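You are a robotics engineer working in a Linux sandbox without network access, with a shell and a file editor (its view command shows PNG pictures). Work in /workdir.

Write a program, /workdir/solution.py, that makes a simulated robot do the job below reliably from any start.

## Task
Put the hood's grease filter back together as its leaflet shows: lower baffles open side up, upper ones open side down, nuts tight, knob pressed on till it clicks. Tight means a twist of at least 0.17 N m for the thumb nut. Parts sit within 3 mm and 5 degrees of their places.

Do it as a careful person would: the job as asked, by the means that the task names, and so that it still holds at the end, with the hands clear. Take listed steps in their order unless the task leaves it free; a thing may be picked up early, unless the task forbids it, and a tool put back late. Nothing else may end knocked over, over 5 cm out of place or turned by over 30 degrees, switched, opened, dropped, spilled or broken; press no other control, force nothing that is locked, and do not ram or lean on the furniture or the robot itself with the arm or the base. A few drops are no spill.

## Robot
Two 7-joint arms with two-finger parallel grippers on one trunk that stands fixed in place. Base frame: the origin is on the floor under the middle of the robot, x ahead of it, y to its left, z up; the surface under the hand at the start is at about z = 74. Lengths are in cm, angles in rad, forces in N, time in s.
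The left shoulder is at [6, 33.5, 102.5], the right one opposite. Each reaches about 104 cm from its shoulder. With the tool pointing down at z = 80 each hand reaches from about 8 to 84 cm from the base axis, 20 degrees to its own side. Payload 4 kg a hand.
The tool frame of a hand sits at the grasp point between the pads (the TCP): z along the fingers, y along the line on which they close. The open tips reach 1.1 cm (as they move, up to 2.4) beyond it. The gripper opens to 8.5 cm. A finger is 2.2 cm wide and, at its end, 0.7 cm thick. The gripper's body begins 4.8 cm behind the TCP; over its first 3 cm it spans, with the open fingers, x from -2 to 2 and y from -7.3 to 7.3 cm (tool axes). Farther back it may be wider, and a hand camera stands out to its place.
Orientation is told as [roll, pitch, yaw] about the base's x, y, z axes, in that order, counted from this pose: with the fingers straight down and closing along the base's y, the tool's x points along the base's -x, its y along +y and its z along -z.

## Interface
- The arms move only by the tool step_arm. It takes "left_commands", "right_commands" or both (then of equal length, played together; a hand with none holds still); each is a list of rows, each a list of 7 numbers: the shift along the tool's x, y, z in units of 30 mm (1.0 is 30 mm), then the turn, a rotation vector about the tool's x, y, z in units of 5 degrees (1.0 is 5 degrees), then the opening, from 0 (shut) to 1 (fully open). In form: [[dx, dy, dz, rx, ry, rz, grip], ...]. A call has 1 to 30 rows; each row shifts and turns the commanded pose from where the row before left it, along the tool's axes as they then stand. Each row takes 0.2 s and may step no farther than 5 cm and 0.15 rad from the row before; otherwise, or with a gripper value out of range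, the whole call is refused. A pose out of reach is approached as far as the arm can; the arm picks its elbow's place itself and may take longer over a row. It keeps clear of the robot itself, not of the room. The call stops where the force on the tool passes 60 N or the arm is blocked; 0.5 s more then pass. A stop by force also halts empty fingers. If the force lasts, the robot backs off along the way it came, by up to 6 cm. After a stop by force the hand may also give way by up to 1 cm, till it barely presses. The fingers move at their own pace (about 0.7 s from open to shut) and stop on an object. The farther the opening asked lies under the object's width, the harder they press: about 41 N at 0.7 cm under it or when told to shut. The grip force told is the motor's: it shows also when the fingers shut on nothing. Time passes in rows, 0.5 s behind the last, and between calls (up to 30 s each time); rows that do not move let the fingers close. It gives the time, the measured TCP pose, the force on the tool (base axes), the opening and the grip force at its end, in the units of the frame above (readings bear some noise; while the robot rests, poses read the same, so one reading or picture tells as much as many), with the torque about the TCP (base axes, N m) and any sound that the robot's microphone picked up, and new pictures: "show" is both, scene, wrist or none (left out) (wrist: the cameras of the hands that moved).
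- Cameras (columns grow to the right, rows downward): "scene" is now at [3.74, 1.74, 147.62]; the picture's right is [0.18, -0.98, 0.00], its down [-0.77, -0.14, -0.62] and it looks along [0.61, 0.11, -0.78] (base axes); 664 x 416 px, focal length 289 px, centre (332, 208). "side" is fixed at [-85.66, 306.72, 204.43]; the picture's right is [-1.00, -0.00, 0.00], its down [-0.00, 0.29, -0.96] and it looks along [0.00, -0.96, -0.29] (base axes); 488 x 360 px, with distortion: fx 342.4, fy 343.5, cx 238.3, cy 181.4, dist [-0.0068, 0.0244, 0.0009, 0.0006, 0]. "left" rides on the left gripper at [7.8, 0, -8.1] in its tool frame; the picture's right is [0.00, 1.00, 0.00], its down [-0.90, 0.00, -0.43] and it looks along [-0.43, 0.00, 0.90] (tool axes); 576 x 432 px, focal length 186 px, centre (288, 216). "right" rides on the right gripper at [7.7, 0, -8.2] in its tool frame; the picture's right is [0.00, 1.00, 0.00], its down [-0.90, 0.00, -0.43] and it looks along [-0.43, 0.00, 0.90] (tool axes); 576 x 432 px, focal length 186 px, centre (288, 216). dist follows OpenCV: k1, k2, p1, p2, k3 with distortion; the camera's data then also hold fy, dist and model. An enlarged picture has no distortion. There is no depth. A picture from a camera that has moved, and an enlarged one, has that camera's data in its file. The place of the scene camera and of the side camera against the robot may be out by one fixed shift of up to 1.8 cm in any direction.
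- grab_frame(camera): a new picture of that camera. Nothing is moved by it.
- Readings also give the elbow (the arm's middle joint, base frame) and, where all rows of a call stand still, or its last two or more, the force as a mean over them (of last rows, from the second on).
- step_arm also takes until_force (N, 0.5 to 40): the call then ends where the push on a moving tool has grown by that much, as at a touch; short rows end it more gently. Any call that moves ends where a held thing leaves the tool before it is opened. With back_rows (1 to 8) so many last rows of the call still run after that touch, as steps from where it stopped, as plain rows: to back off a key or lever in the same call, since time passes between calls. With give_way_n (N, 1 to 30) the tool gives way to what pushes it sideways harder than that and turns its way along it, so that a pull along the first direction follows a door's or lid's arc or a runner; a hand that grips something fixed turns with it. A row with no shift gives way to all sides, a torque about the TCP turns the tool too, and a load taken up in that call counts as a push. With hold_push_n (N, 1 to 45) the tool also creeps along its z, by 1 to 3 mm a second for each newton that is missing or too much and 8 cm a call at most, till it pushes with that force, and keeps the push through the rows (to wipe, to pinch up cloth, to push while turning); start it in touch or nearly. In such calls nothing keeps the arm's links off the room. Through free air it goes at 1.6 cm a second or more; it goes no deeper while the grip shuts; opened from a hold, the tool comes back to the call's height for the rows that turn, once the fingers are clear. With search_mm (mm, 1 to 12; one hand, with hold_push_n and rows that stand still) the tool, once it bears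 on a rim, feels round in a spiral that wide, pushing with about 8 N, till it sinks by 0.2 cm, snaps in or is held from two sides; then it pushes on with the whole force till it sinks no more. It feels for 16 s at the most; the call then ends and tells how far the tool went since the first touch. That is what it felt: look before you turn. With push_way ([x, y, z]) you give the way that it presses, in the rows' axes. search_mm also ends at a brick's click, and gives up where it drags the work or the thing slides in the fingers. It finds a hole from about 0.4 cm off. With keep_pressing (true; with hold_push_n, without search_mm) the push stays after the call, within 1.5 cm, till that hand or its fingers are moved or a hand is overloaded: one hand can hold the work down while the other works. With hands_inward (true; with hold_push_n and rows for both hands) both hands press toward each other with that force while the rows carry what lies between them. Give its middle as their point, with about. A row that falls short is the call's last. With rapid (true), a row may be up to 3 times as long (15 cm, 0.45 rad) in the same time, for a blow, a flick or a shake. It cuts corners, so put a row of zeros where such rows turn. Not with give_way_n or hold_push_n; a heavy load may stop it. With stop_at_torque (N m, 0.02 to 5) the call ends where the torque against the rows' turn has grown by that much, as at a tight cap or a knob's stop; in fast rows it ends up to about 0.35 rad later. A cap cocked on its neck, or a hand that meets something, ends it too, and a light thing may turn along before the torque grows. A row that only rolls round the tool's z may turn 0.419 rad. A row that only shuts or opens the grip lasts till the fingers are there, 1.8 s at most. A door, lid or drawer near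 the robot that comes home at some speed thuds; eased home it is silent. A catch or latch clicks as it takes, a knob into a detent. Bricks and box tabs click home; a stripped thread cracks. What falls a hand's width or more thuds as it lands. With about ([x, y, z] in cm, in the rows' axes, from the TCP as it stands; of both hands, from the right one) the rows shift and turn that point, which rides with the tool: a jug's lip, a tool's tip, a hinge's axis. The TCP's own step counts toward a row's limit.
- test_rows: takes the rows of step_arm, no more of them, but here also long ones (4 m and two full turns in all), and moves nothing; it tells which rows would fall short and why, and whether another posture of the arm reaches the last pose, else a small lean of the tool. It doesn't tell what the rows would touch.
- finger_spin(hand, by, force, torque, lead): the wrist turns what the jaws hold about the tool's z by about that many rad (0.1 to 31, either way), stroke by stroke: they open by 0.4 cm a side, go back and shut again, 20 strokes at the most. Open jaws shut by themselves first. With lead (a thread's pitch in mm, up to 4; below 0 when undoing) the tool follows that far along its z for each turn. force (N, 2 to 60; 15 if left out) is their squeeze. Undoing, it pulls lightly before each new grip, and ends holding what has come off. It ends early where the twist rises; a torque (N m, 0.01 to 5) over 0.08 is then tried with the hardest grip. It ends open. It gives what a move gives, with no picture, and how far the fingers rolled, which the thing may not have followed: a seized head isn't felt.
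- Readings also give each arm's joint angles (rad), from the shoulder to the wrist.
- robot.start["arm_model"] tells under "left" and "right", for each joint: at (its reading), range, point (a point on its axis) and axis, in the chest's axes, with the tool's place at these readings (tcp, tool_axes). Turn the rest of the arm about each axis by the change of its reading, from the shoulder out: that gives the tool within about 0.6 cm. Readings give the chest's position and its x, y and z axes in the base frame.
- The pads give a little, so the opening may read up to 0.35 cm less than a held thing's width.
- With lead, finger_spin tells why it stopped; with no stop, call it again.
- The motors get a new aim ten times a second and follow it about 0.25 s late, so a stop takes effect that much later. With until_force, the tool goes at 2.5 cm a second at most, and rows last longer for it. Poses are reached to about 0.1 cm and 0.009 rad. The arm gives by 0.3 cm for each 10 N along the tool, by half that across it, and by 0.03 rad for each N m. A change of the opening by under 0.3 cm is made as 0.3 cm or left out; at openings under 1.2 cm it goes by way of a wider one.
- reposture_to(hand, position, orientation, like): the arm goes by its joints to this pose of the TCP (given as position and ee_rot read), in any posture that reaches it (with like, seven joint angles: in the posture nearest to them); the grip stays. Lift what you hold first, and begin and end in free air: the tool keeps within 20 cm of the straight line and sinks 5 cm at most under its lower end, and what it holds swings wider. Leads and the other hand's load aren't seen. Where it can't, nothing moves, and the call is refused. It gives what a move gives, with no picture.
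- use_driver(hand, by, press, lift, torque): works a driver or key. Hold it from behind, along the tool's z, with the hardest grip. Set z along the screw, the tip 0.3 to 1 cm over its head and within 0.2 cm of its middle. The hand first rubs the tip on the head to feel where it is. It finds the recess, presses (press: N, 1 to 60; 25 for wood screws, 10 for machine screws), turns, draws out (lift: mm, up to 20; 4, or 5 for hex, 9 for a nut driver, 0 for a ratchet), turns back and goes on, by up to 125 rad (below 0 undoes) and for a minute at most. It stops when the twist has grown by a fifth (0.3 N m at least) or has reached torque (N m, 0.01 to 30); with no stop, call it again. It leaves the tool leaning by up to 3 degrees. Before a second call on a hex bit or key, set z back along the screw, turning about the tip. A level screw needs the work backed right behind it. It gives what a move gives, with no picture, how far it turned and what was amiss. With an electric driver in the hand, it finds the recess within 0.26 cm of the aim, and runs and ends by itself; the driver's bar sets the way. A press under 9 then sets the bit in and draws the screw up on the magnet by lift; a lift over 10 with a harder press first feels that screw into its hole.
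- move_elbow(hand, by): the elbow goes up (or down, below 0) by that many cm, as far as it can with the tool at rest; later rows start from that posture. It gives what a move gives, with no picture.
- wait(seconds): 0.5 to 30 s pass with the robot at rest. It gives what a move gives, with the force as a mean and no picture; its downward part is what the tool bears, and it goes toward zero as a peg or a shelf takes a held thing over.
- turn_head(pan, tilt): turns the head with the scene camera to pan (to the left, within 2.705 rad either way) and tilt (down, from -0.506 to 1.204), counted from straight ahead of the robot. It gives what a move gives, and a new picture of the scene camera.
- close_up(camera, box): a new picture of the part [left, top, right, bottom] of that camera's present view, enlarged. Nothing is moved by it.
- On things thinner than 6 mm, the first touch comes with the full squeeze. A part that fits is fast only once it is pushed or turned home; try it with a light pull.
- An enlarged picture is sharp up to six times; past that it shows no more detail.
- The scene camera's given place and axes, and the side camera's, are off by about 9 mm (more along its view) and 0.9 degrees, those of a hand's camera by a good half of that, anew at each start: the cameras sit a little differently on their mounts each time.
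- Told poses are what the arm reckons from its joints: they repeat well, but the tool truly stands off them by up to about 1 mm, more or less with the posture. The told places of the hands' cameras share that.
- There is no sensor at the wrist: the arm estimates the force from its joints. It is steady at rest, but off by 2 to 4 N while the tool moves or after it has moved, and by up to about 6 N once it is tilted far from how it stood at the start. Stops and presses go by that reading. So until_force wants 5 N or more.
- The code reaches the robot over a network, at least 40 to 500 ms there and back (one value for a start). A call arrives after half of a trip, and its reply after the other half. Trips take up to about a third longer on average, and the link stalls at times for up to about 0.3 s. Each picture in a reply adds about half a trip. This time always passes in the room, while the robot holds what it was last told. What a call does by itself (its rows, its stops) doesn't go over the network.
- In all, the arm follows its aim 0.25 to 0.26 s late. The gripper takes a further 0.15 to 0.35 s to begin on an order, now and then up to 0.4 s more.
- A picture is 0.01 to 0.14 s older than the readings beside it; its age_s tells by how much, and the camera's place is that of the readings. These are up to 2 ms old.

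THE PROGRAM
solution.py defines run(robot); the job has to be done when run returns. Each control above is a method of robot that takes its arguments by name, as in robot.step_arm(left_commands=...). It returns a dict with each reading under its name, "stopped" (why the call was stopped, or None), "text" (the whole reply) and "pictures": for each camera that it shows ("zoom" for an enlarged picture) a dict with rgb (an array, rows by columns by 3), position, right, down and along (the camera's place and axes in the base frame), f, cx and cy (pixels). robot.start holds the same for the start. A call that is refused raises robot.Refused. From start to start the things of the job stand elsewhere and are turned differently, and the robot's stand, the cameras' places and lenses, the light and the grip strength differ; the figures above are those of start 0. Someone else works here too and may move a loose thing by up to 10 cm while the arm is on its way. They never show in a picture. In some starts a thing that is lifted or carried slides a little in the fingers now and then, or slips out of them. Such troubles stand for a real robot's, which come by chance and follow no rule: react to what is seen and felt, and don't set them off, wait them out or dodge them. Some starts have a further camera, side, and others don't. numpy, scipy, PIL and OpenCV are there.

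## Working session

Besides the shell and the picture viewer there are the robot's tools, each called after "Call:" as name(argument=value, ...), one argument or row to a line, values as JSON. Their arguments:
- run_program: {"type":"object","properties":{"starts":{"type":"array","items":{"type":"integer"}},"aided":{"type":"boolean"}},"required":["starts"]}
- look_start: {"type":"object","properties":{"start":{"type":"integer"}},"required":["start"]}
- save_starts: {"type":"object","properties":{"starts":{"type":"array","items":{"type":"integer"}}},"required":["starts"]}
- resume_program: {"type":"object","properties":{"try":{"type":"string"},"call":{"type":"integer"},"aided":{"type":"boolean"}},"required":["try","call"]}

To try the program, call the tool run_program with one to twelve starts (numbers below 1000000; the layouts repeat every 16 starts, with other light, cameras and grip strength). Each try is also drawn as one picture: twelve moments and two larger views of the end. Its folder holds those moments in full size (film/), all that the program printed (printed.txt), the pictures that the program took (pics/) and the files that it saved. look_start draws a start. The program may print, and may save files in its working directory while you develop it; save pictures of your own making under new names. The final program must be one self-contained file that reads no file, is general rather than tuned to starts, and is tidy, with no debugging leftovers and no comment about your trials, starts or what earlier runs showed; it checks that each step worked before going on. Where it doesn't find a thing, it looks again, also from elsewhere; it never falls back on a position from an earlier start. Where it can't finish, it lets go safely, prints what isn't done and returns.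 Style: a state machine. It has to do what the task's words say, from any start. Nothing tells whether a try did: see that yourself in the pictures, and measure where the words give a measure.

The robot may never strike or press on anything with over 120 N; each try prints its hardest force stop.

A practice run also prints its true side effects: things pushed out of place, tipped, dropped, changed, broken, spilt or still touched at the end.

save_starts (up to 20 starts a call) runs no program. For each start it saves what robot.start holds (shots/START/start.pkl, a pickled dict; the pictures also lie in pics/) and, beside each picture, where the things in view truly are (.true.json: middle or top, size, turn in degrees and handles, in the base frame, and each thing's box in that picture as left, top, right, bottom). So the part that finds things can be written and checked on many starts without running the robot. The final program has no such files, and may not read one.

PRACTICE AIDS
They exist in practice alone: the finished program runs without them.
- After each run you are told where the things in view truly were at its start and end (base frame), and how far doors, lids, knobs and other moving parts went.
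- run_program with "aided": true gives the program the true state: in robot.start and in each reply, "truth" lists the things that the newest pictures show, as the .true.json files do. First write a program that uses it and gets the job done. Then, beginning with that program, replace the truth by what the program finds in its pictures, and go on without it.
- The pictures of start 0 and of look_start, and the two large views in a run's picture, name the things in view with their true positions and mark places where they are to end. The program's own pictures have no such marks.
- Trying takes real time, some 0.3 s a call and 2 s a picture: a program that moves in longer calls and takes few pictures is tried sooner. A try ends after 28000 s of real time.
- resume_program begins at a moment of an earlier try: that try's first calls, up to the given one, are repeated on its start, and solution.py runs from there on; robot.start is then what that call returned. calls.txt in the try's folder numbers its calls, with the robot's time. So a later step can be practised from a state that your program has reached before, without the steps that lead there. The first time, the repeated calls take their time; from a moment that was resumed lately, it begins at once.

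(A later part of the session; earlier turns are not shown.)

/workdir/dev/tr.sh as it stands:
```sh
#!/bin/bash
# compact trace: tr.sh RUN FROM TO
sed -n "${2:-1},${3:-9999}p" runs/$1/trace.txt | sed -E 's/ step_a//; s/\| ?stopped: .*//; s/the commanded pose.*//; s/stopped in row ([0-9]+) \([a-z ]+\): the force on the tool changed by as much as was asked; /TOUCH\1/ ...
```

```bash
cd /workdir; for p in "112 531" "115 690" "117 97" "118 98" "121 307" "123 208"; do set -- $p; echo "=== $1"; W=135 dev/tr.sh 026_start$1 $(($2-9)) $2 | cut -c1-135; awk -v n=$2 'NR>n && /^loose/ {print; exit}' runs/026_start$1/trace.txt | sed 's/lower b/L/g; s/upper b/U/g; s/clamp b/B/g; s/thumb n/N/g; s/[ ()'"'"']//g' | cut -c1-420; done
```

```text
=== 112
  [371] t=596.8 r n=11  p=[63.2,-14.66,89.09] r=[0.002,0.148,3.14] F=[-0.2,-1.0,-0.8] w=4.96 
  [373] t=599.4 r n=9  p=[63.19,-28.64,89.09] r=[0.002,0.148,3.14] F=[-0.1,2.0,-0.5] w=4.96 
    fit#153 v99 UPPER q=0.83 at [70.059,-21.754,75.223,-0.003,0.001,-0.003] d=[-0.021,-0.029,0.023,-0.003,0.001,-0.002]
    fit#154 v99 LOWER q=0.52 at [69.929,-21.734,75.19,0,0.002,-0.002] d=[-0.151,-0.009,-0.01,0,0.002,-0.001]
state judge
state pick_up
grip upper baffle right 0 3.0 0.0 [60.5  3.6 76.3] 0.0
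  [375] t=602.8 r n=7  p=[68.57,-21.75,82.63] r=[0.003,0.199,3.136] F=[-0.4,-0.6,-0.4] w=4.29 
    fit#155 v101 UPPER q=0.00 at [70.054,-21.76,75.223,-0.003,0.001,-0.003] d=[-0.005,-0.005,0,0,0,0]
Trouble: the upper baffle has moved
loose[U,[70.0,-27.6,75.2],U,[70.0,-33.4,75.2],U,[69.9,-15.0,75.2],B,[36.6,16.5,74.0],B,[56.3,-28.5,75.2],N,[45.2,-3.8,74.0],N,[43.5,19.5,74.0],N,[44.2,1.5,74.0],N,[46.2,-9.8,74.0],knob,[42.8,14.0,74.0]]
=== 115
state pick_up
grip thumb nut left 0.0 2.47 0.0 [69.4 12.8 78.2] 0.0
  [504] t=894.0 r n=4  p=[39.67,-8.68,88.23] r=[0.003,0.15,-2.594] F=[-0.5,0.9,-0.1] w=4.99 
  [505] t=894.8 r n=1  p=[39.67,-8.68,88.2] r=[0.003,0.15,-2.592] F=[-0.5,0.9,-0.1] w=4.99 
  [506] t=895.7 r n=2  p=[39.95,-8.44,88.29] r=[-0.007,0.003,-2.592] F=[-0.2,-0.8,0.5] w=4.99 
  [507] t=899.0 r n=10  p=[46.06,-36.92,101.35] r=[-0.003,-0.003,3.142] F=[-1.2,-1.5,0.3] w=4.99 
  [508] t=901.5 l n=7  p=[44.38,18.4,92.88] r=[0.003,-0.004,2.749] F=[-0.8,0.7,0.2] w=3.8 
  [509] t=903.9 l n=9  p=[42.72,-0.16,81.34] r=[0.003,0,2.356] F=[0,0.3,-1.0] w=3.8 
    fit#177 v145 NUT q=0.00 at [42.782,-0.151,74.062,0,0,-0.785] d=[-0.005,0.025,-0.001,0,0,0]
Trouble: the thumb nut has moved
loose[N,[43.8,-4.2,74.0],N,[33.2,-1.5,74.0],N,[40.8,5.2,74.0],knob,[41.5,12.0,74.0]]
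=== 117
  [66] t=132.2 l n=9  p=[52.75,23.47,95.85] r=[0.037,0.07,2.304] F=[-1.1,-0.7,0.8] w=5.04 
  [67] t=134.9 l n=10  p=[61.09,23.3,88.98] r=[0.003,0.15,1.569] F=[-2.6,-0.6,1.4] w=5.04 
  [69] t=137.3 l n=7  p=[51.09,23.33,88.99] r=[0.003,0.15,1.569] F=[-1.8,-2.0,0.4] w=5.04 
    fit#32 v15 BAR q=0.91 at [56.116,16.472,75.092,0.001,-0.001,1.568] d=[-0.023,-0.005,-0.108,0,-0.001,-0.002]
state judge
state pick_up
grip clamp bar left 0 1.78 0.0 [38.1 16.5 74. ] 0.0
  [71] t=141.1 l n=7  p=[56.07,17.8,82.38] r=[0.002,0.195,1.569] F=[-0.8,-0.9,1.8] w=3.04 
    fit#33 v17 BAR q=0.00 at [56.096,16.476,75.095,0.001,0.001,-1.573] d=[-0.004,-0.02,0.002,0,0,0]
Trouble: the clamp bar has moved
loose[U,[69.9,-21.6,75.2],U,[69.9,-33.3,75.2],U,[69.9,-15.8,75.2],L,[69.9,19.1,75.2],U,[69.9,-27.4,75.2],L,[69.9,30.2,75.2],L,[69.9,24.6,75.2],L,[69.9,35.8,75.2],L,[70.3,43.5,75.2],B,[56.2,-13.3,75.2],B,[52.9,25.9,75.2],N,[50.8,-15.5,75.2],N,[50.8,9.2,75.2],N,[44.0,11.2,74.0],N,[44.5,-2.2,74.0],knob,[44.8,3.8,74.0]]
=== 118
  [67] t=130.8 l n=9  p=[53.4,23.4,95.83] r=[0.038,0.073,2.3] F=[1.2,-1.5,1.5] w=5.04 
  [68] t=133.5 l n=10  p=[61.63,23.27,88.91] r=[0.004,0.15,1.576] F=[0.1,0.5,1.8] w=5.04 
  [70] t=136.1 l n=7  p=[51.6,23.27,88.89] r=[0.004,0.15,1.576] F=[4.1,-1.3,-0.8] w=5.04 
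    fit#32 v15 BAR q=0.95 at [56.533,16.653,75.131,0,0.001,-1.57] d=[-0.069,-0.005,-0.069,-0.001,0,-0.003]
state judge
state pick_up
grip clamp bar left 0 1.78 0.0 [38.5 24.2 74. ] 0.0
  [72] t=139.8 l n=7  p=[56.56,17.91,82.34] r=[0.002,0.199,1.568] F=[1.3,0.7,-0.2] w=3.04 
    fit#33 v17 BAR q=0.01 at [56.617,16.642,75.131,0,0.001,-1.577] d=[0.011,0.084,-0.001,0,0,-0.007]
Trouble: the clamp bar has moved
loose[L,[70.3,19.3,75.2],L,[70.3,24.8,75.2],L,[70.3,30.5,75.2],U,[70.4,-33.3,75.2],L,[70.3,36.1,75.2],L,[70.3,41.5,75.2],U,[70.4,-21.7,75.2],U,[70.4,-27.4,75.2],U,[70.4,-15.8,75.2],B,[53.2,24.9,75.2],B,[56.6,-13.4,75.2],N,[58.0,-33.5,75.2],N,[45.0,16.2,74.0],N,[45.5,-5.5,74.0],N,[41.8,8.2,74.0],knob,[41.0,-3.5,74.0]]
=== 121
  [231] t=437.2 l n=12  p=[68.01,40.18,89.14] r=[-0.004,0.148,3.14] F=[-0.1,0.6,-0.2] w=4.99 
  [233] t=439.9 l n=7  p=[67.97,30.19,88.99] r=[-0.004,0.148,3.14] F=[0,1.4,-0.1] w=4.99 
    fit#69 v51 UPPER q=0.57 at [75.313,35.233,75.197,-0.001,0.002,-0.003] d=[0.344,0.025,-0.003,-0.001,0.002,0.002]
    fit#70 v51 LOWER q=0.90 at [74.992,35.234,75.225,-0.002,0.002,-0.003] d=[0.022,0.024,0.025,-0.002,0.002,0.002]
state judge
state pick_up
grip lower baffle left 0 3.0 0.0 [62.1  2.4 75.7] 0.0
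  [235] t=443.8 l n=7  p=[73.58,35.26,82.65] r=[-0.004,0.193,3.138] F=[-0.1,1.5,-0.8] w=4.28 
    fit#71 v53 LOWER q=0.36 at [75.002,36.08,75.171,-0.003,0.002,-0.003] d=[0.007,0.846,-0.052,0,0,0]
Trouble: the lower baffle has moved
loose[U,[74.8,-28.5,75.2],U,[74.9,-16.8,75.2],U,[74.8,-22.6,75.2],U,[74.9,-11.0,75.2],L,[67.1,36.0,75.2],L,[75.0,40.9,75.2],L,[68.9,50.3,75.2],B,[55.2,35.1,75.2],B,[60.9,-23.7,75.2],N,[48.0,-7.8,74.0],N,[47.2,18.2,74.0],N,[46.5,1.5,74.0],N,[46.0,12.2,74.0],knob,[43.5,6.2,74.0]]
=== 123
    fit#56 v39 LOWER q=0.92 at [70.039,30.187,75.225,-0.001,-0.001,0.003] d=[0.001,-0.039,0.025,-0.001,-0.001,0.002]
state judge
state pick_up
grip lower baffle left 0 3.0 0.0 [60.5 -2.7 75.7] 0.0
  [153] t=301.0 l n=7  p=[68.65,30.17,82.57] r=[0.004,0.199,-3.141] F=[-0.9,0.9,0.5] w=4.28 
    fit#57 v41 LOWER q=0.97 at [70.024,30.174,75.29,-0.002,-0.001,0.003] d=[-0.014,-0.014,0.065,-0.001,0.001,0]
  [155] t=303.3 l n=3  p=[69.15,30.22,79.95] r=[0.003,0.204,-3.14] F=[-0.1,0.5,1.1] w=4.28 
  [156] t=304.9 l n=3 {'uf': 9} p=[69.54,30.18,78.22] r=[0.003,0.204,-3.14] F=[-1.1,2.2,1.1] w=4.28 
  [157] t=307.3 l n=1  p=[69.53,30.18,78.24] r=[0.003,0.204,-3.14] F=[-1.1,2.2,1.2] w=0.0 g=20.7 
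Trouble: the fingers hold 0.0 cm,not 3.0 cm
loose[U,[70.1,-16.1,75.2],U,[70.1,-33.4,75.2],U,[70.1,-21.8,75.2],U,[70.1,-27.7,75.2],L,[70.0,35.7,75.2],L,[72.8,22.2,75.2],L,[72.5,40.8,75.2],B,[66.4,-40.1,75.2],B,[56.3,30.2,75.2],N,[51.0,-15.2,75.2],N,[43.2,16.2,74.0],N,[44.8,-4.0,74.0],N,[44.8,0.2,74.0],knob,[42.8,7.0,74.0]]
```

```bash
cd /workdir; ls; ls dev src; wc -l src/*.py; ls tries 2>/dev/null | tail -20
```

```text
dev
old
pics
runs
shots
solution.py
src
start0
summ.py
dev:
base0.py
base1.py
build.py
cal010.pkl
dips.py
e1.py
ed1.py
ed2.py
ed3.py
ed4.py
ed5.py
ed6.py
ed7.py
ed8.py
ends.py
ev.sh
exp1.py
falls.py
flip.py
geo.py
geo_cams.pkl
hooks.py
inject.py
joints.py
lib.py
meas.py
mkresume.py
mont.py
mounts.py
notes.py
res.py
shares.py
show.py
stats.py
stop.py
sub.py
t1.py
t10.py
t11.py
t12.py
t13.py
t14.py
t15.py
t16.py
t2.py
t3.py
t4.py
t5.py
t6.py
t7.py
t8.py
t9.py
tr.sh
truth.py
unused.py
vis0.py
w1.py
w10.py
w2.py
w3.py
w4.py
w5.py
w6.py
w7.py
w8.py
w9.py
x1.py
x2.py
x3.py
y1.py
y2.py
y3.py

src:
a_geometry.py
b_parts.py
c_vision.py
d_survey.py
d_whunt.py
e_arm.py
f_grips.py
g_job.py
  191 src/a_geometry.py
   83 src/b_parts.py
  172 src/c_vision.py
  208 src/d_survey.py
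  128 src/d_whunt.py
  274 src/e_arm.py
  122 src/f_grips.py
  642 src/g_job.py
 1820 total
```

```bash
cd /workdir; cat src/a_geometry.py src/b_parts.py src/e_arm.py
```

```text
"""Puts the hood's grease filter back together as its leaflet shows.

The parts are found with the hand cameras, by fitting edge models to the pictures. The far studs
lie beyond the reach of an upright hand, so the loose frame is drawn nearer for the work and pushed
back afterwards. Lengths are in cm, angles in rad, forces in N; poses are 4 x 4 matrices.
"""
import itertools
from dataclasses import dataclass
from functools import cached_property, lru_cache

import cv2
import numpy as np
from numpy.linalg import inv, norm
from scipy.spatial import ConvexHull
from scipy.spatial.transform import Rotation

SIDES = (-1, 1)
UP = np.array([0.0, 0.0, 1.0])


class Trouble(Exception):
    """A step did not go as expected; the state machine looks again and goes on from there."""


# ------------------------------------------------------------------ poses

def turn(vector):
    return Rotation.from_rotvec(vector).as_matrix()


def turn_vector(axes):
    return Rotation.from_matrix(axes[:3, :3]).as_rotvec()


def pose(position=(0, 0, 0), axes=np.eye(3)):
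    matrix = np.eye(4)
    matrix[:3, :3], matrix[:3, 3] = axes, position
    return matrix


def level(position, yaw=0.0):
    return pose(position, turn(yaw * UP))


def nudge(step):
    """The pose made of a shift (first three numbers) and a rotation vector (last three), or many at once."""
    matrix = np.tile(np.eye(4), (*step.shape[:-1], 1, 1))
    matrix[..., :3, :3], matrix[..., :3, 3] = turn(step[..., 3:]), step[..., :3]
    return matrix


def placed(matrix, points):
    return np.asarray(points) @ matrix[:3, :3].T + matrix[:3, 3]


def unit(vectors):
    return vectors / (norm(vectors, axis=-1, keepdims=True) + 1e-12)


def raised(matrix, height):
    return pose(height * UP) @ matrix


def yaw_of(matrix):
    return np.arctan2(matrix[1, 0], matrix[0, 0])


def tilt_of(matrix):
    return np.arccos(np.clip(matrix[2, 2], -1, 1))


def wrapped(angle, period=2 * np.pi):
    return (angle + period / 2) % period - period / 2


# ------------------------------------------------------------------ shapes

class Shape:
    """A union of boxes (x0, x1, y0, y1, z0, z1) and upright rods (x, y, radius, z0, z1).

    Holes (x, y, radius, z) only add their rims to the edges that a camera can see.
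    """

    def __init__(self, boxes=(), rods=(), holes=()):
        self.boxes = np.sort(np.reshape(boxes, (-1, 3, 2)), axis=2)
        self.rods, self.holes = np.reshape(rods, (-1, 5)), holes
        rims = [self._ring(x, y, radius, z) for x, y, radius, *ends in rods for z in ends]
        edges = np.concatenate([*self._box_edges(), *rims])
        points, _, first, second = edges.transpose(1, 0, 2)
        filled = sum(self.contains(points + 0.01 * (a * first + b * second)).astype(int)
                     for a in SIDES for b in SIDES)
        edges = np.concatenate([edges[filled % 2 == 1], *(self._ring(*hole) for hole in holes)])
        self.points, self.tangents = edges[:, 0], edges[:, 1]
        self.radius = norm(self.points, axis=1).max()
        self.half_length, self.half_width, self.height = self.points.max(axis=0)
        self.round = not len(self.boxes)

    def _box_edges(self):
        axes = np.eye(3)
        for box, (i, j, k) in itertools.product(self.boxes, ((0, 1, 2), (1, 2, 0), (2, 0, 1))):
            length = box[i, 1] - box[i, 0]
            count = int(np.clip(length / 0.25, 1, 28))
            for a, b in itertools.product(box[j], box[k]):
                along = box[i, 0] + length * (np.arange(count) + 0.5) / count
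                points = np.outer(along, axes[i]) + a * axes[j] + b * axes[k]
                yield np.stack(np.broadcast_arrays(points, axes[i], axes[j], axes[k]), axis=1)

    @staticmethod
    def _ring(x, y, radius, z):
        angles = np.linspace(0, 2 * np.pi, int(6 + 36 * radius), endpoint=False)
        outward = np.stack([np.cos(angles), np.sin(angles), 0 * angles], axis=1)
        parts = [x, y, z] + radius * outward, np.cross(UP, outward), outward, UP
        return np.stack(np.broadcast_arrays(*parts), axis=1)

    def upside_down(self, dome=0.0):
        top = self.height + dome
        return Shape([(*x, *y, *(top - z)) for x, y, z in self.boxes],
                     [(*circle, top - high, top - low) for *circle, low, high in self.rods],
                     [(*circle, top - z) for *circle, z in self.holes])

    def edges(self, eye):
        """Points and tangents of the edges, with the rods' outlines as they show from the eye."""
        points, tangents = [self.points], [self.tangents]
        for x, y, radius, low, high in self.rods:
            bearing = np.arctan2(eye[1] - y, eye[0] - x)
            half = np.arccos(radius / max(np.hypot(eye[0] - x, eye[1] - y), radius))
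            heights = np.arange(low + 0.1, high - 0.05, 0.15)
            for angle in (bearing - half, bearing + half):
                foot = [x + radius * np.cos(angle), y + radius * np.sin(angle), 0]
                points.append(foot + np.outer(heights, UP))
                tangents.append(np.tile(UP, (len(heights), 1)))
        return np.concatenate(points), np.concatenate(tangents)

    def distance(self, points):
        """Signed distance of each point from the shape."""
        points = np.asarray(points)[:, None]
        beyond_boxes = np.maximum(self.boxes[..., 0] - points, points - self.boxes[..., 1])
        radial = norm(points[..., :2] - self.rods[:, :2], axis=2) - self.rods[:, 2]
        axial = np.maximum(self.rods[:, 3] - points[..., 2], points[..., 2] - self.rods[:, 4])
        beyond = np.concatenate([beyond_boxes, np.stack([radial, axial, np.minimum(axial, 0)], 2)], 1)
        outside = norm(np.maximum(beyond, 0), axis=2)
        return np.where(outside > 0, outside, beyond.max(axis=2)).min(axis=1)

    def contains(self, points):
        return self.distance(points) <= 0

    def hides(self, points, eye, skin=0.02):
        """Which of the points the shape hides from the eye."""
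        points = points[:, None]
        way = eye - points + 1e-9
        ends = (self.boxes[..., 0] + skin - points) / way, (self.boxes[..., 1] - skin - points) / way
        enter, leave = np.minimum(*ends).max(axis=2), np.maximum(*ends).min(axis=2)
        offset, flat = points[..., :2] - self.rods[:, :2], way[..., :2]
        speed = (flat ** 2).sum(axis=2)
        middle = -(offset * flat).sum(axis=2) / speed
        slack = middle ** 2 - ((offset ** 2).sum(axis=2) - (self.rods[:, 2] - skin) ** 2) / speed
        half = np.sqrt(np.maximum(slack, 0))
        ends = [(z - points[..., 2]) / way[..., 2] for z in (self.rods[:, 3] + skin, self.rods[:, 4] - skin)]
        enter = np.hstack([enter, np.maximum(middle - half, np.minimum(*ends))])
        leave = np.hstack([leave, np.minimum(middle + half, np.maximum(*ends))])
        return ((enter < leave) & (leave > 0) & (enter < 1)).any(axis=1)


@dataclass(eq=False)
class Thing:
    shape: Shape
    pose: np.ndarray

    @property
    def position(self):
        return self.pose[:3, 3]

    @property
    def middle(self):
        return placed(self.pose, self.shape.height / 2 * UP)

    def points(self):
        return placed(self.pose, self.shape.points)

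    def distance(self, points):
        return self.shape.distance(placed(inv(self.pose), points))

    def gap(self, other):
        return min(self.distance(other.points()).min(), other.distance(self.points()).min())

    def stray(self, place):
        """How far the thing's ends are from where they would be in that place, either way round."""
        ends = self.shape.points * ([0, 0, 1] if self.shape.round else 1)
        return min(norm(placed(self.pose, ends) - placed(place, ends * [way, way, 1]), axis=1).max() for way in SIDES)


# ------------------------------------------------------------------ the filter's parts

# Every part has its origin under its middle as it lies in the filter, and its length along x.
# The frame's x runs along the baffles, away from the robot.
TABLE_Z, BOARD_Z = 74.0, 75.2
RIM_Z, LEDGE_Z, POST_Z, STUD_Z = 2.23, 0.45, 2.03, 4.02
PIN_X, PITCH, WALL_X = 7.2, 4.2, 9.925
STUD_X, STUD_Y = 8.81, 11.6
LOWER_ROWS = PITCH * np.array([-2, 2, -1, 0, 1])
UPPER_ROWS = PITCH * np.array([1.5, 0.5, -0.5, -1.5])

FRAME = Shape(
    boxes=[(-10.08, 10.08, 10.45 * s, 12.75 * s, 0, RIM_Z) for s in SIDES]
    + [(9.77 * s, 10.08 * s, -10.45, 10.45, 0, RIM_Z) for s in SIDES]
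    + [(6.2 * s, 9.77 * s, -10.45, 10.45, 0, LEDGE_Z) for s in SIDES]
    + [(6.4 * s, 8.0 * s, y - 0.5, y + 0.5, LEDGE_Z, POST_Z) for s in SIDES for y in UPPER_ROWS],
    rods=[(PIN_X * s, y, 0.23, LEDGE_Z, 1.1) for s in SIDES for y in LOWER_ROWS]
    + [(PIN_X * s, y, 0.23, POST_Z, 2.65) for s in SIDES for y in UPPER_ROWS]
    + [(STUD_X * s, STUD_Y * t, 0.29, RIM_Z, STUD_Z - 0.13) for s in SIDES for t in SIDES])
KNOB_PIN = Shape(rods=[(0, 0, 0.35, 0, 0.7), (0, 0, 0.22, 0.7, 1.05)])
LOWER = Shape(boxes=[(-9.5, 9.5, 1.335 * s, 1.5 * s, 0, 1.17) for s in SIDES] + [(-9.5, 9.5, -1.335, 1.335, 0, 0.15)],
              holes=[(PIN_X * s, 0, 0.31, z) for s in SIDES for z in (0, 0.15)])
BAR = Shape(boxes=[(-12.8, 12.8, -0.89, 0.89, 0, 0.87)], holes=[(STUD_Y * s, 0, 0.37, 0.87) for s in SIDES])
NUT = Shape(rods=[(0, 0, 0.705, 0, 0.5), (0, 0, 1.233, 0.5, 1.4)], holes=[(0, 0, 0.32, z) for z in (0, 1.4)])
KNOB = Shape(rods=[(0, 0, 0.79, 0, 1.65), (0, 0, 1.15, 1.55, 2.45)], holes=[(0, 0, 0.42, 0), (0, 0, 0.8, 1.2)])
UPPER, UPTURNED_NUT, UPTURNED_KNOB = LOWER.upside_down(), NUT.upside_down(), KNOB.upside_down(dome=0.22)
# The ways in which each part can lie flat: on its hollow side, or with that side up.
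KINDS = (UPPER, LOWER), (BAR,), (NUT, UPTURNED_NUT), (KNOB, UPTURNED_KNOB)
NAMES = {LOWER: "lower baffle", UPPER: "upper baffle", BAR: "clamp bar", NUT: "thumb nut", KNOB: "knob",
         UPTURNED_NUT: "upturned thumb nut", UPTURNED_KNOB: "upturned knob"}


@dataclass(eq=False)
class Seat:
    """A part's place in the frame. The part meets its pins when it is the entry's height over it."""
    shape: Shape
    place: np.ndarray
    entry: float
    filled: bool = False
    forced: bool = False
    done: bool = False
    efforts: int = 0


def leaflet_seats(knob_side):
    return [*(Seat(LOWER, level((0, y, LEDGE_Z)), 1.6) for y in LOWER_ROWS),
            *(Seat(UPPER, level((0, y, POST_Z - 1.0)), 0.9) for y in UPPER_ROWS),
            *(Seat(BAR, level((STUD_X * s, 0, RIM_Z), np.pi / 2), 1.8) for s in (1, -1)),
            *(Seat(NUT, level((STUD_X * s, STUD_Y * t, RIM_Z + 0.9)), 0.9) for s in (1, -1) for t in SIDES),
            Seat(KNOB, level((0, STUD_Y * knob_side, RIM_Z)), 1.1)]


def frame_with(seats):
    """The frame and the parts in these seats as one shape."""
    boxes = [placed(seat.place, box.T).T for seat in seats for box in seat.shape.boxes]
    rods = [(*seat.place[:2, 3], radius, *np.add(ends, seat.place[2, 3]))
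            for seat in seats for _, _, radius, *ends in seat.shape.rods]
    return Shape([*FRAME.boxes, *boxes], [*FRAME.rods, *rods])


def kinds_of(shape):
    return next(kinds for kinds in KINDS if shape in kinds)


def tip_length(opening):
    """How far the fingertips reach beyond the TCP at this opening."""
    return np.sqrt(5.75 ** 2 - (opening / 2 - 0.55) ** 2) - 3.3


@lru_cache(maxsize=None)
def gripper_shape(opening, with_camera=False):
    inner, tip = opening / 2, tip_length(opening)
    boxes = [(-2, 2, -7.3, 7.3, -8, -4.8), (-4, 4, -4.5, 4.5, -20, -7.8)]
    for s in SIDES:
        boxes += [(-1.1, 1.1, s * inner, s * (inner + 0.7), tip - 3.8, tip),
                  (-0.75, 0.75, s * (inner + 0.7), s * (inner + 0.95), tip - 1.4, tip - 1),
                  (-0.75, 0.75, s * (inner + 0.7), s * (inner + 1.35), tip - 2, tip - 1.4),
                  (-1.1, 1.1, s * (inner + 0.7), s * (inner + 1.9), tip - 4, tip - 2),
                  (-2, 2, s * inner / 2, s * (inner + 3), -4.8, tip - 3.6),
                  (-1.5, 1.5, s * inner, s * (inner + 4.5), -4.8, tip - 5.2)]
    return Shape(boxes + [(4, 11, -4.5, 4.5, -13, -6)] * with_camera)


# ------------------------------------------------------------------ the arms

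FULL_OPENING = 8.53
TIP = 2.4
TOUCH = 7
CARRY_Z = BOARD_Z + 5.3
DOWNWARD, TOLD_AXES = np.diag([1.0, -1.0, -1.0]), np.diag([-1.0, 1.0, -1.0])


def hand_pose(tips, heading, lean=0.0):
    """The TCP's pose with the fingertips here, the camera toward the heading and the fingers leaning that way."""
    return pose(tips, turn(heading * UP) @ turn([0, -lean, 0]) @ DOWNWARD) @ pose([0, 0, -TIP])


def tips_of(tool):
    return placed(tool, [0, 0, TIP])


def drawn_back(tool, length):
    return tool @ pose([0, 0, -length])


def swing_and_heading(tool):
    """The tool's lean from straight down as a rotation vector, and its heading once that lean is undone."""
    axis = np.array([tool[1, 2], -tool[0, 2], 0])
    return unit(axis) * lean_of(tool), np.arctan2(tool[1, 0] + tool[0, 1], tool[0, 0] - tool[1, 1])


def lean_of(tool):
    return np.pi - tilt_of(tool)


class Arm:
    """One arm: it keeps track of the commanded pose and turns target poses into rows."""

    UPPER_ARM, FOREARM, WRIST_LENGTH = 42.1, 31.4, 31.0
    NEAREST, REACH, ELBOW_ROOM = 30.0, 72.5, 38.0
    ROLL_RANGE, LEAN_RANGE = 2.55, 1.1

    def __init__(self, robot, name):
        self.robot, self.name = robot, name
        self.side = 1 if name == "left" else -1
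        self.shoulder = np.array([6, 33.5 * self.side, 102.5])
        self.reply = robot.start
        self.aim, self.opening = self.tool, min(self.width, FULL_OPENING)
        self.mount_error, self.wood_tint = np.eye(4), None
        self.camera_mount = inv(self.tool) @ View(robot.start["pictures"][name]).told
        self.rest, self.rest_angles = hand_pose((46, 37 * self.side, 99), 0), None
        self.stuck = False

    def reading(self, name):
        return self.reply[f"{self.name}_{name}"]

    @property
    def tool(self):
        axes = Rotation.from_euler("xyz", self.reading("ee_rot")).as_matrix() @ TOLD_AXES
        return pose(self.reading("position"), axes)

    @property
    def width(self):
        return self.reading("gripper_width")

    def bearing(self, tool):
        return np.arctan2(tool[1, 3] - self.shoulder[1], tool[0, 3] - self.shoulder[0])

    def roll(self, tool, near=0.0):
        """The heading against the arm's own direction, which is about what the last joint takes."""
        return near + wrapped(swing_and_heading(tool)[1] - self.bearing(tool) - near)

    def stretch(self, tool):
        return norm(placed(tool, [0, 0, -self.WRIST_LENGTH]) - self.shoulder)

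    def elbow_out(self):
        return self.side * self.reading("elbow")[1]

    def elbow_swing(self):
        """How far the elbow has swung outward from the upright plane through the shoulder and the wrist."""
        wrist = placed(self.tool, [0, 0, -self.WRIST_LENGTH])
        return self.side * unit(np.cross(UP, wrist - self.shoulder)) @ (self.reading("elbow") - self.shoulder)

    @property
    def tangled(self):
        """Whether the arm is stuck or its wrist has folded over. Only a move by the joints leads out of that."""
        *_, twist, bend, _ = self.reading("joint angles")
        return self.stuck or bend < -0.1 or abs(twist) > 2

    def strain(self, tools):
        """How awkward the worst pose of each row is with the elbow held high; infinite if one is out of reach."""
        x, y, fingers, position = np.moveaxis(np.asarray(tools)[..., :3, :], -1, 0)
        wrist = position - self.WRIST_LENGTH * fingers - self.shoulder
        stretch, hinge = norm(wrist, axis=-1), unit(np.cross(UP, wrist))
        along = (self.UPPER_ARM ** 2 - self.FOREARM ** 2 + stretch ** 2) / (2 * stretch)
        across = np.sqrt(np.maximum(self.UPPER_ARM ** 2 - along ** 2, 0))
        elbow = along[..., None] * unit(wrist) + across[..., None] * np.cross(unit(wrist), hinge)
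        bend = np.cross(unit(wrist - elbow), fingers)
        roll = abs(np.arctan2((bend * x).sum(axis=-1), -(bend * y).sum(axis=-1)))
        possible = ((self.NEAREST < stretch) & (stretch < self.REACH) & (roll < self.ROLL_RANGE)
                    & ((bend * hinge).sum(axis=-1) > 0.05) & (-fingers[..., 2] > np.cos(self.LEAN_RANGE)))
        crossing, elbow_out = np.maximum([-self.side * position[..., 1], self.side * elbow[..., 1]], 0)
        costs = (stretch / self.REACH) ** 12 + (roll / self.ROLL_RANGE) ** 4 + crossing / 15 + elbow_out / 4
        return np.where(possible, costs, np.inf).max(axis=-1)

    def within_reach(self, tool):
        """The pose, moved toward the shoulder or away from it as far as needed."""
        way = placed(tool, [0, 0, -self.WRIST_LENGTH]) - self.shoulder
        least, most = np.sqrt(np.maximum(np.square([self.NEAREST, self.REACH - 1]) - way[2] ** 2, 0))
        out = norm(way[:2])
        return pose(unit(way * [1, 1, 0]) * (np.clip(out, max(least, way[2] + 5), most) - out)) @ tool

    def path(self, targets, stride):
        """Poses through the targets, with the tips on straight lines and the roll kept off its limit."""
        roll = self.roll(self.aim, near=-self.side * self.reading("joint angles")[6])
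        stops = []
        for tool in (self.aim, *targets):
            straight_on = not stops or abs(self.roll(tool, near=roll) - roll) < 0.5
            roll = self.roll(tool, near=roll if straight_on else 0)
            stops.append(np.r_[tips_of(tool), swing_and_heading(tool)[0], self.bearing(tool) + roll])
        poses = []
        for start, end in zip(stops, stops[1:]):
            step = end - start
            count = int(max(norm(step[:3]) / stride, (norm(step[3:6]) + abs(step[6])) / 0.12)) + 1
            poses += [pose(at[:3], turn(at[3:6])) @ hand_pose((0, 0, 0), at[6])
                      for at in np.linspace(start, end, count + 1)[1:]]
        return poses

    def run_rows(self, poses, **options):
        """Runs the rows through these poses and goes on from where the tool then is. Tells whether they ended
        at a touch that was asked for."""
        steps = [inv(a) @ b for a, b in zip([self.aim, *poses], poses)]
        rows = [[*map(float, step[:3, 3] / 3), *map(float, np.degrees(turn_vector(step)) / 5),
                 float(self.opening / FULL_OPENING)] for step in steps]
        self.reply = self.robot.step_arm(**{f"{self.name}_commands": rows}, **options)
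        self.aim, stopped = self.tool, self.reply["stopped"]
        if stopped and "as much as was asked" not in stopped:
            raise Trouble(stopped)
        return bool(stopped)

    def play(self, poses, **options):
        """Like run_rows, but the last pose has to be reached, and stays the aim."""
        if self.run_rows(poses, **options):
            return True
        miss = norm(self.tool[:3, 3] - poses[-1][:3, 3])
        if miss > 1 or norm(turn_vector(self.tool @ inv(poses[-1]))) > 0.1:
            self.stuck = True
            raise Trouble(f"the {self.name} arm fell short of its aim")
        if miss < 0.5:
            self.aim = poses[-1]
        return False

    def move(self, *targets, stride=3.5, rest=0, **options):
        """Moves through the targets. Tells whether a touch that was asked for ended the move.

        Turning the hand swings the elbow out toward the walls, so it is done in stages with a check after each.
        """
        poses = self.path(targets, stride)
        poses += poses[-1:] * rest
        while poses:
            turning = [2 * norm(a[:3, 2] - b[:3, 2]) + norm(turn_vector(inv(a) @ b))
                       for a, b in zip([self.aim, *poses], poses)]
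            most_turning = 1.3 if self.elbow_out() < self.ELBOW_ROOM - 5 else 0.6
            effort = np.cumsum(np.maximum(np.divide(turning, most_turning), 1 / (28 if options else 20)))
            count = max((effort <= effort[-1] / np.ceil(effort[-1])).sum(), 1)
            if self.play(poses[:count], **options):
                return True
            poses, swing = poses[count:], self.elbow_swing()
            if self.tool[2, 3] > BOARD_Z + 7 and (abs(swing) > 12 or swing > 2 and self.elbow_out() > self.ELBOW_ROOM):
                self.raise_elbow()
        return False

    def settle(self, target):
        """Moves to the target through free air, and corrects the aim if it has drifted."""
        self.move(target, stride=1.5, rest=1)
        shift, twist = tips_of(self.tool) - tips_of(target), turn_vector(self.tool @ inv(target))
        if abs(shift).max() > 0.07 or abs(twist).max() > 0.007:
            self.aim = self.tool
            self.play([target] * 2)

    def set_opening(self, opening):
        self.opening = opening
        self.play([self.aim])

    def close_on(self, tool, width):
        """Brings the open fingers in along their own axis and shuts them on something of this width."""
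        self.settle(drawn_back(tool, 1.8))
        if self.move(tool, stride=0.6, until_force=TOUCH + 2) and norm(self.tool[:3, 3] - tool[:3, 3]) > 0.25:
            raise Trouble("the fingers met something on their way in")
        self.set_opening(0)
        if not max(width - 0.45, width / 3) < self.width < width + 0.25:
            raise Trouble(f"the fingers hold {self.width} cm, not {width:.1f} cm")

    def press(self, force):
        """Pushes along the fingers with this force and draws back. Tells whether a click was heard."""
        self.run_rows([self.aim] * 20, hold_push_n=force)
        heard = "heard" in self.reply["text"]
        self.draw_back()
        return heard

    def draw_back(self):
        self.run_rows([drawn_back(self.aim, length) for length in (1.5, 3, 4.5, 4.5)])

    def raise_elbow(self):
        self.reply = self.robot.move_elbow(hand=self.name, by=15)

    def reposture(self, tool, angles):
        """Goes to about this pose in free air by the joints, in the posture nearest to these angles."""
        orientation = Rotation.from_matrix(tool[:3, :3] @ TOLD_AXES).as_euler("xyz").tolist()
        for rise in (0, 0.3, 0.6, 0.9, 3):
            try:
                self.reply = self.robot.reposture_to(hand=self.name, position=raised(tool, rise)[:3, 3].tolist(),
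                                                     orientation=orientation, like=list(angles))
            except self.robot.Refused:
                continue
            self.aim, self.stuck = self.tool, False
            return
        raise Trouble(f"the {self.name} arm finds no way to its aim")

    def straighten(self):
        """Brings the hand upright over everything on the bench, by the joints if it is tangled or leans far."""
        by_joints = self.rest_angles and (self.tangled or lean_of(self.aim) > self.LEAN_RANGE)
        rise = max(CARRY_Z + (7 if by_joints else 3) - tips_of(self.aim)[2], 0)
        self.run_rows(self.path([raised(self.aim, rise)], 3.5))
        if by_joints:
            self.reposture(self.within_reach(hand_pose(tips_of(drawn_back(self.aim, 8)), 0)), self.rest_angles)
        else:
            self.move(self.within_reach(hand_pose(tips_of(self.aim), swing_and_heading(self.aim)[1])))

    def park(self):
        """Lets go, and goes to the resting pose. Joints that have wound up go back to the first resting posture."""
        if norm(self.aim[:3, 3] - self.rest[:3, 3]) < 1:
            return
        if self.opening < self.width - 0.1:
            self.set_opening(max(self.width + 0.6, 1.25))
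        self.draw_back()
        self.straighten()
        self.move(self.rest)
        self.rest_angles = self.rest_angles or self.reading("joint angles")
        if abs(np.subtract(self.reading("joint angles"), self.rest_angles)).max() > 1.8:
            self.reposture(self.rest, self.rest_angles)

    def spin(self, **options):
        """Turns what is between the jaws, stroke by stroke. Gives the reason why that stopped, if any."""
        self.reply = self.robot.finger_spin(hand=self.name, **options)
        self.aim, self.opening = self.tool, self.width
        return self.reply["stopped"] or ""

    def look(self, points=None):
        """A picture from the hand's camera, enlarged to these points if there are any."""
        if points is None:
            picture = self.robot.grab_frame(camera=self.name)["pictures"][self.name]
        else:
            picture = self.robot.close_up(camera=self.name, box=self.box_round(points))["pictures"]["zoom"]
        return View(picture, self.mount_error, Thing(gripper_shape(round(self.width, 1)), self.tool), self.wood_tint)

    def box_round(self, points):
        whole = View(self.robot.start["pictures"][self.name])
        whole.camera = self.tool @ self.camera_mount @ self.mount_error
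        pixels = np.clip(whole.project(points), 0, whole.size)
        low, high = pixels.min(axis=0), pixels.max(axis=0)
        size = whole.size * np.clip(1.1 * ((high - low) / whole.size).max(), 0.2, 1)
        corner = np.clip((low + high - size) / 2, 0, whole.size - size)
        return [int(round(value)) for value in (*corner, *(corner + size))]

    def look_at(self, thing, margin):
        corners = np.array(list(itertools.product(SIDES, SIDES, [0]))) * margin
        return self.look((thing.points()[::5, None] + corners).reshape(-1, 3))

    def viewpoint(self, point, distance, heading=0.0, lean=0.3):
        """The pose from which the camera sees the point clear of the fingers."""
        tool = hand_pose((0, 0, 0), heading, lean)
        camera = tool @ self.camera_mount
        sight = camera[:3, :3] @ [0, -0.31, 0.95]
        return self.within_reach(pose(point - distance * sight - camera[:3, 3]) @ tool)
```

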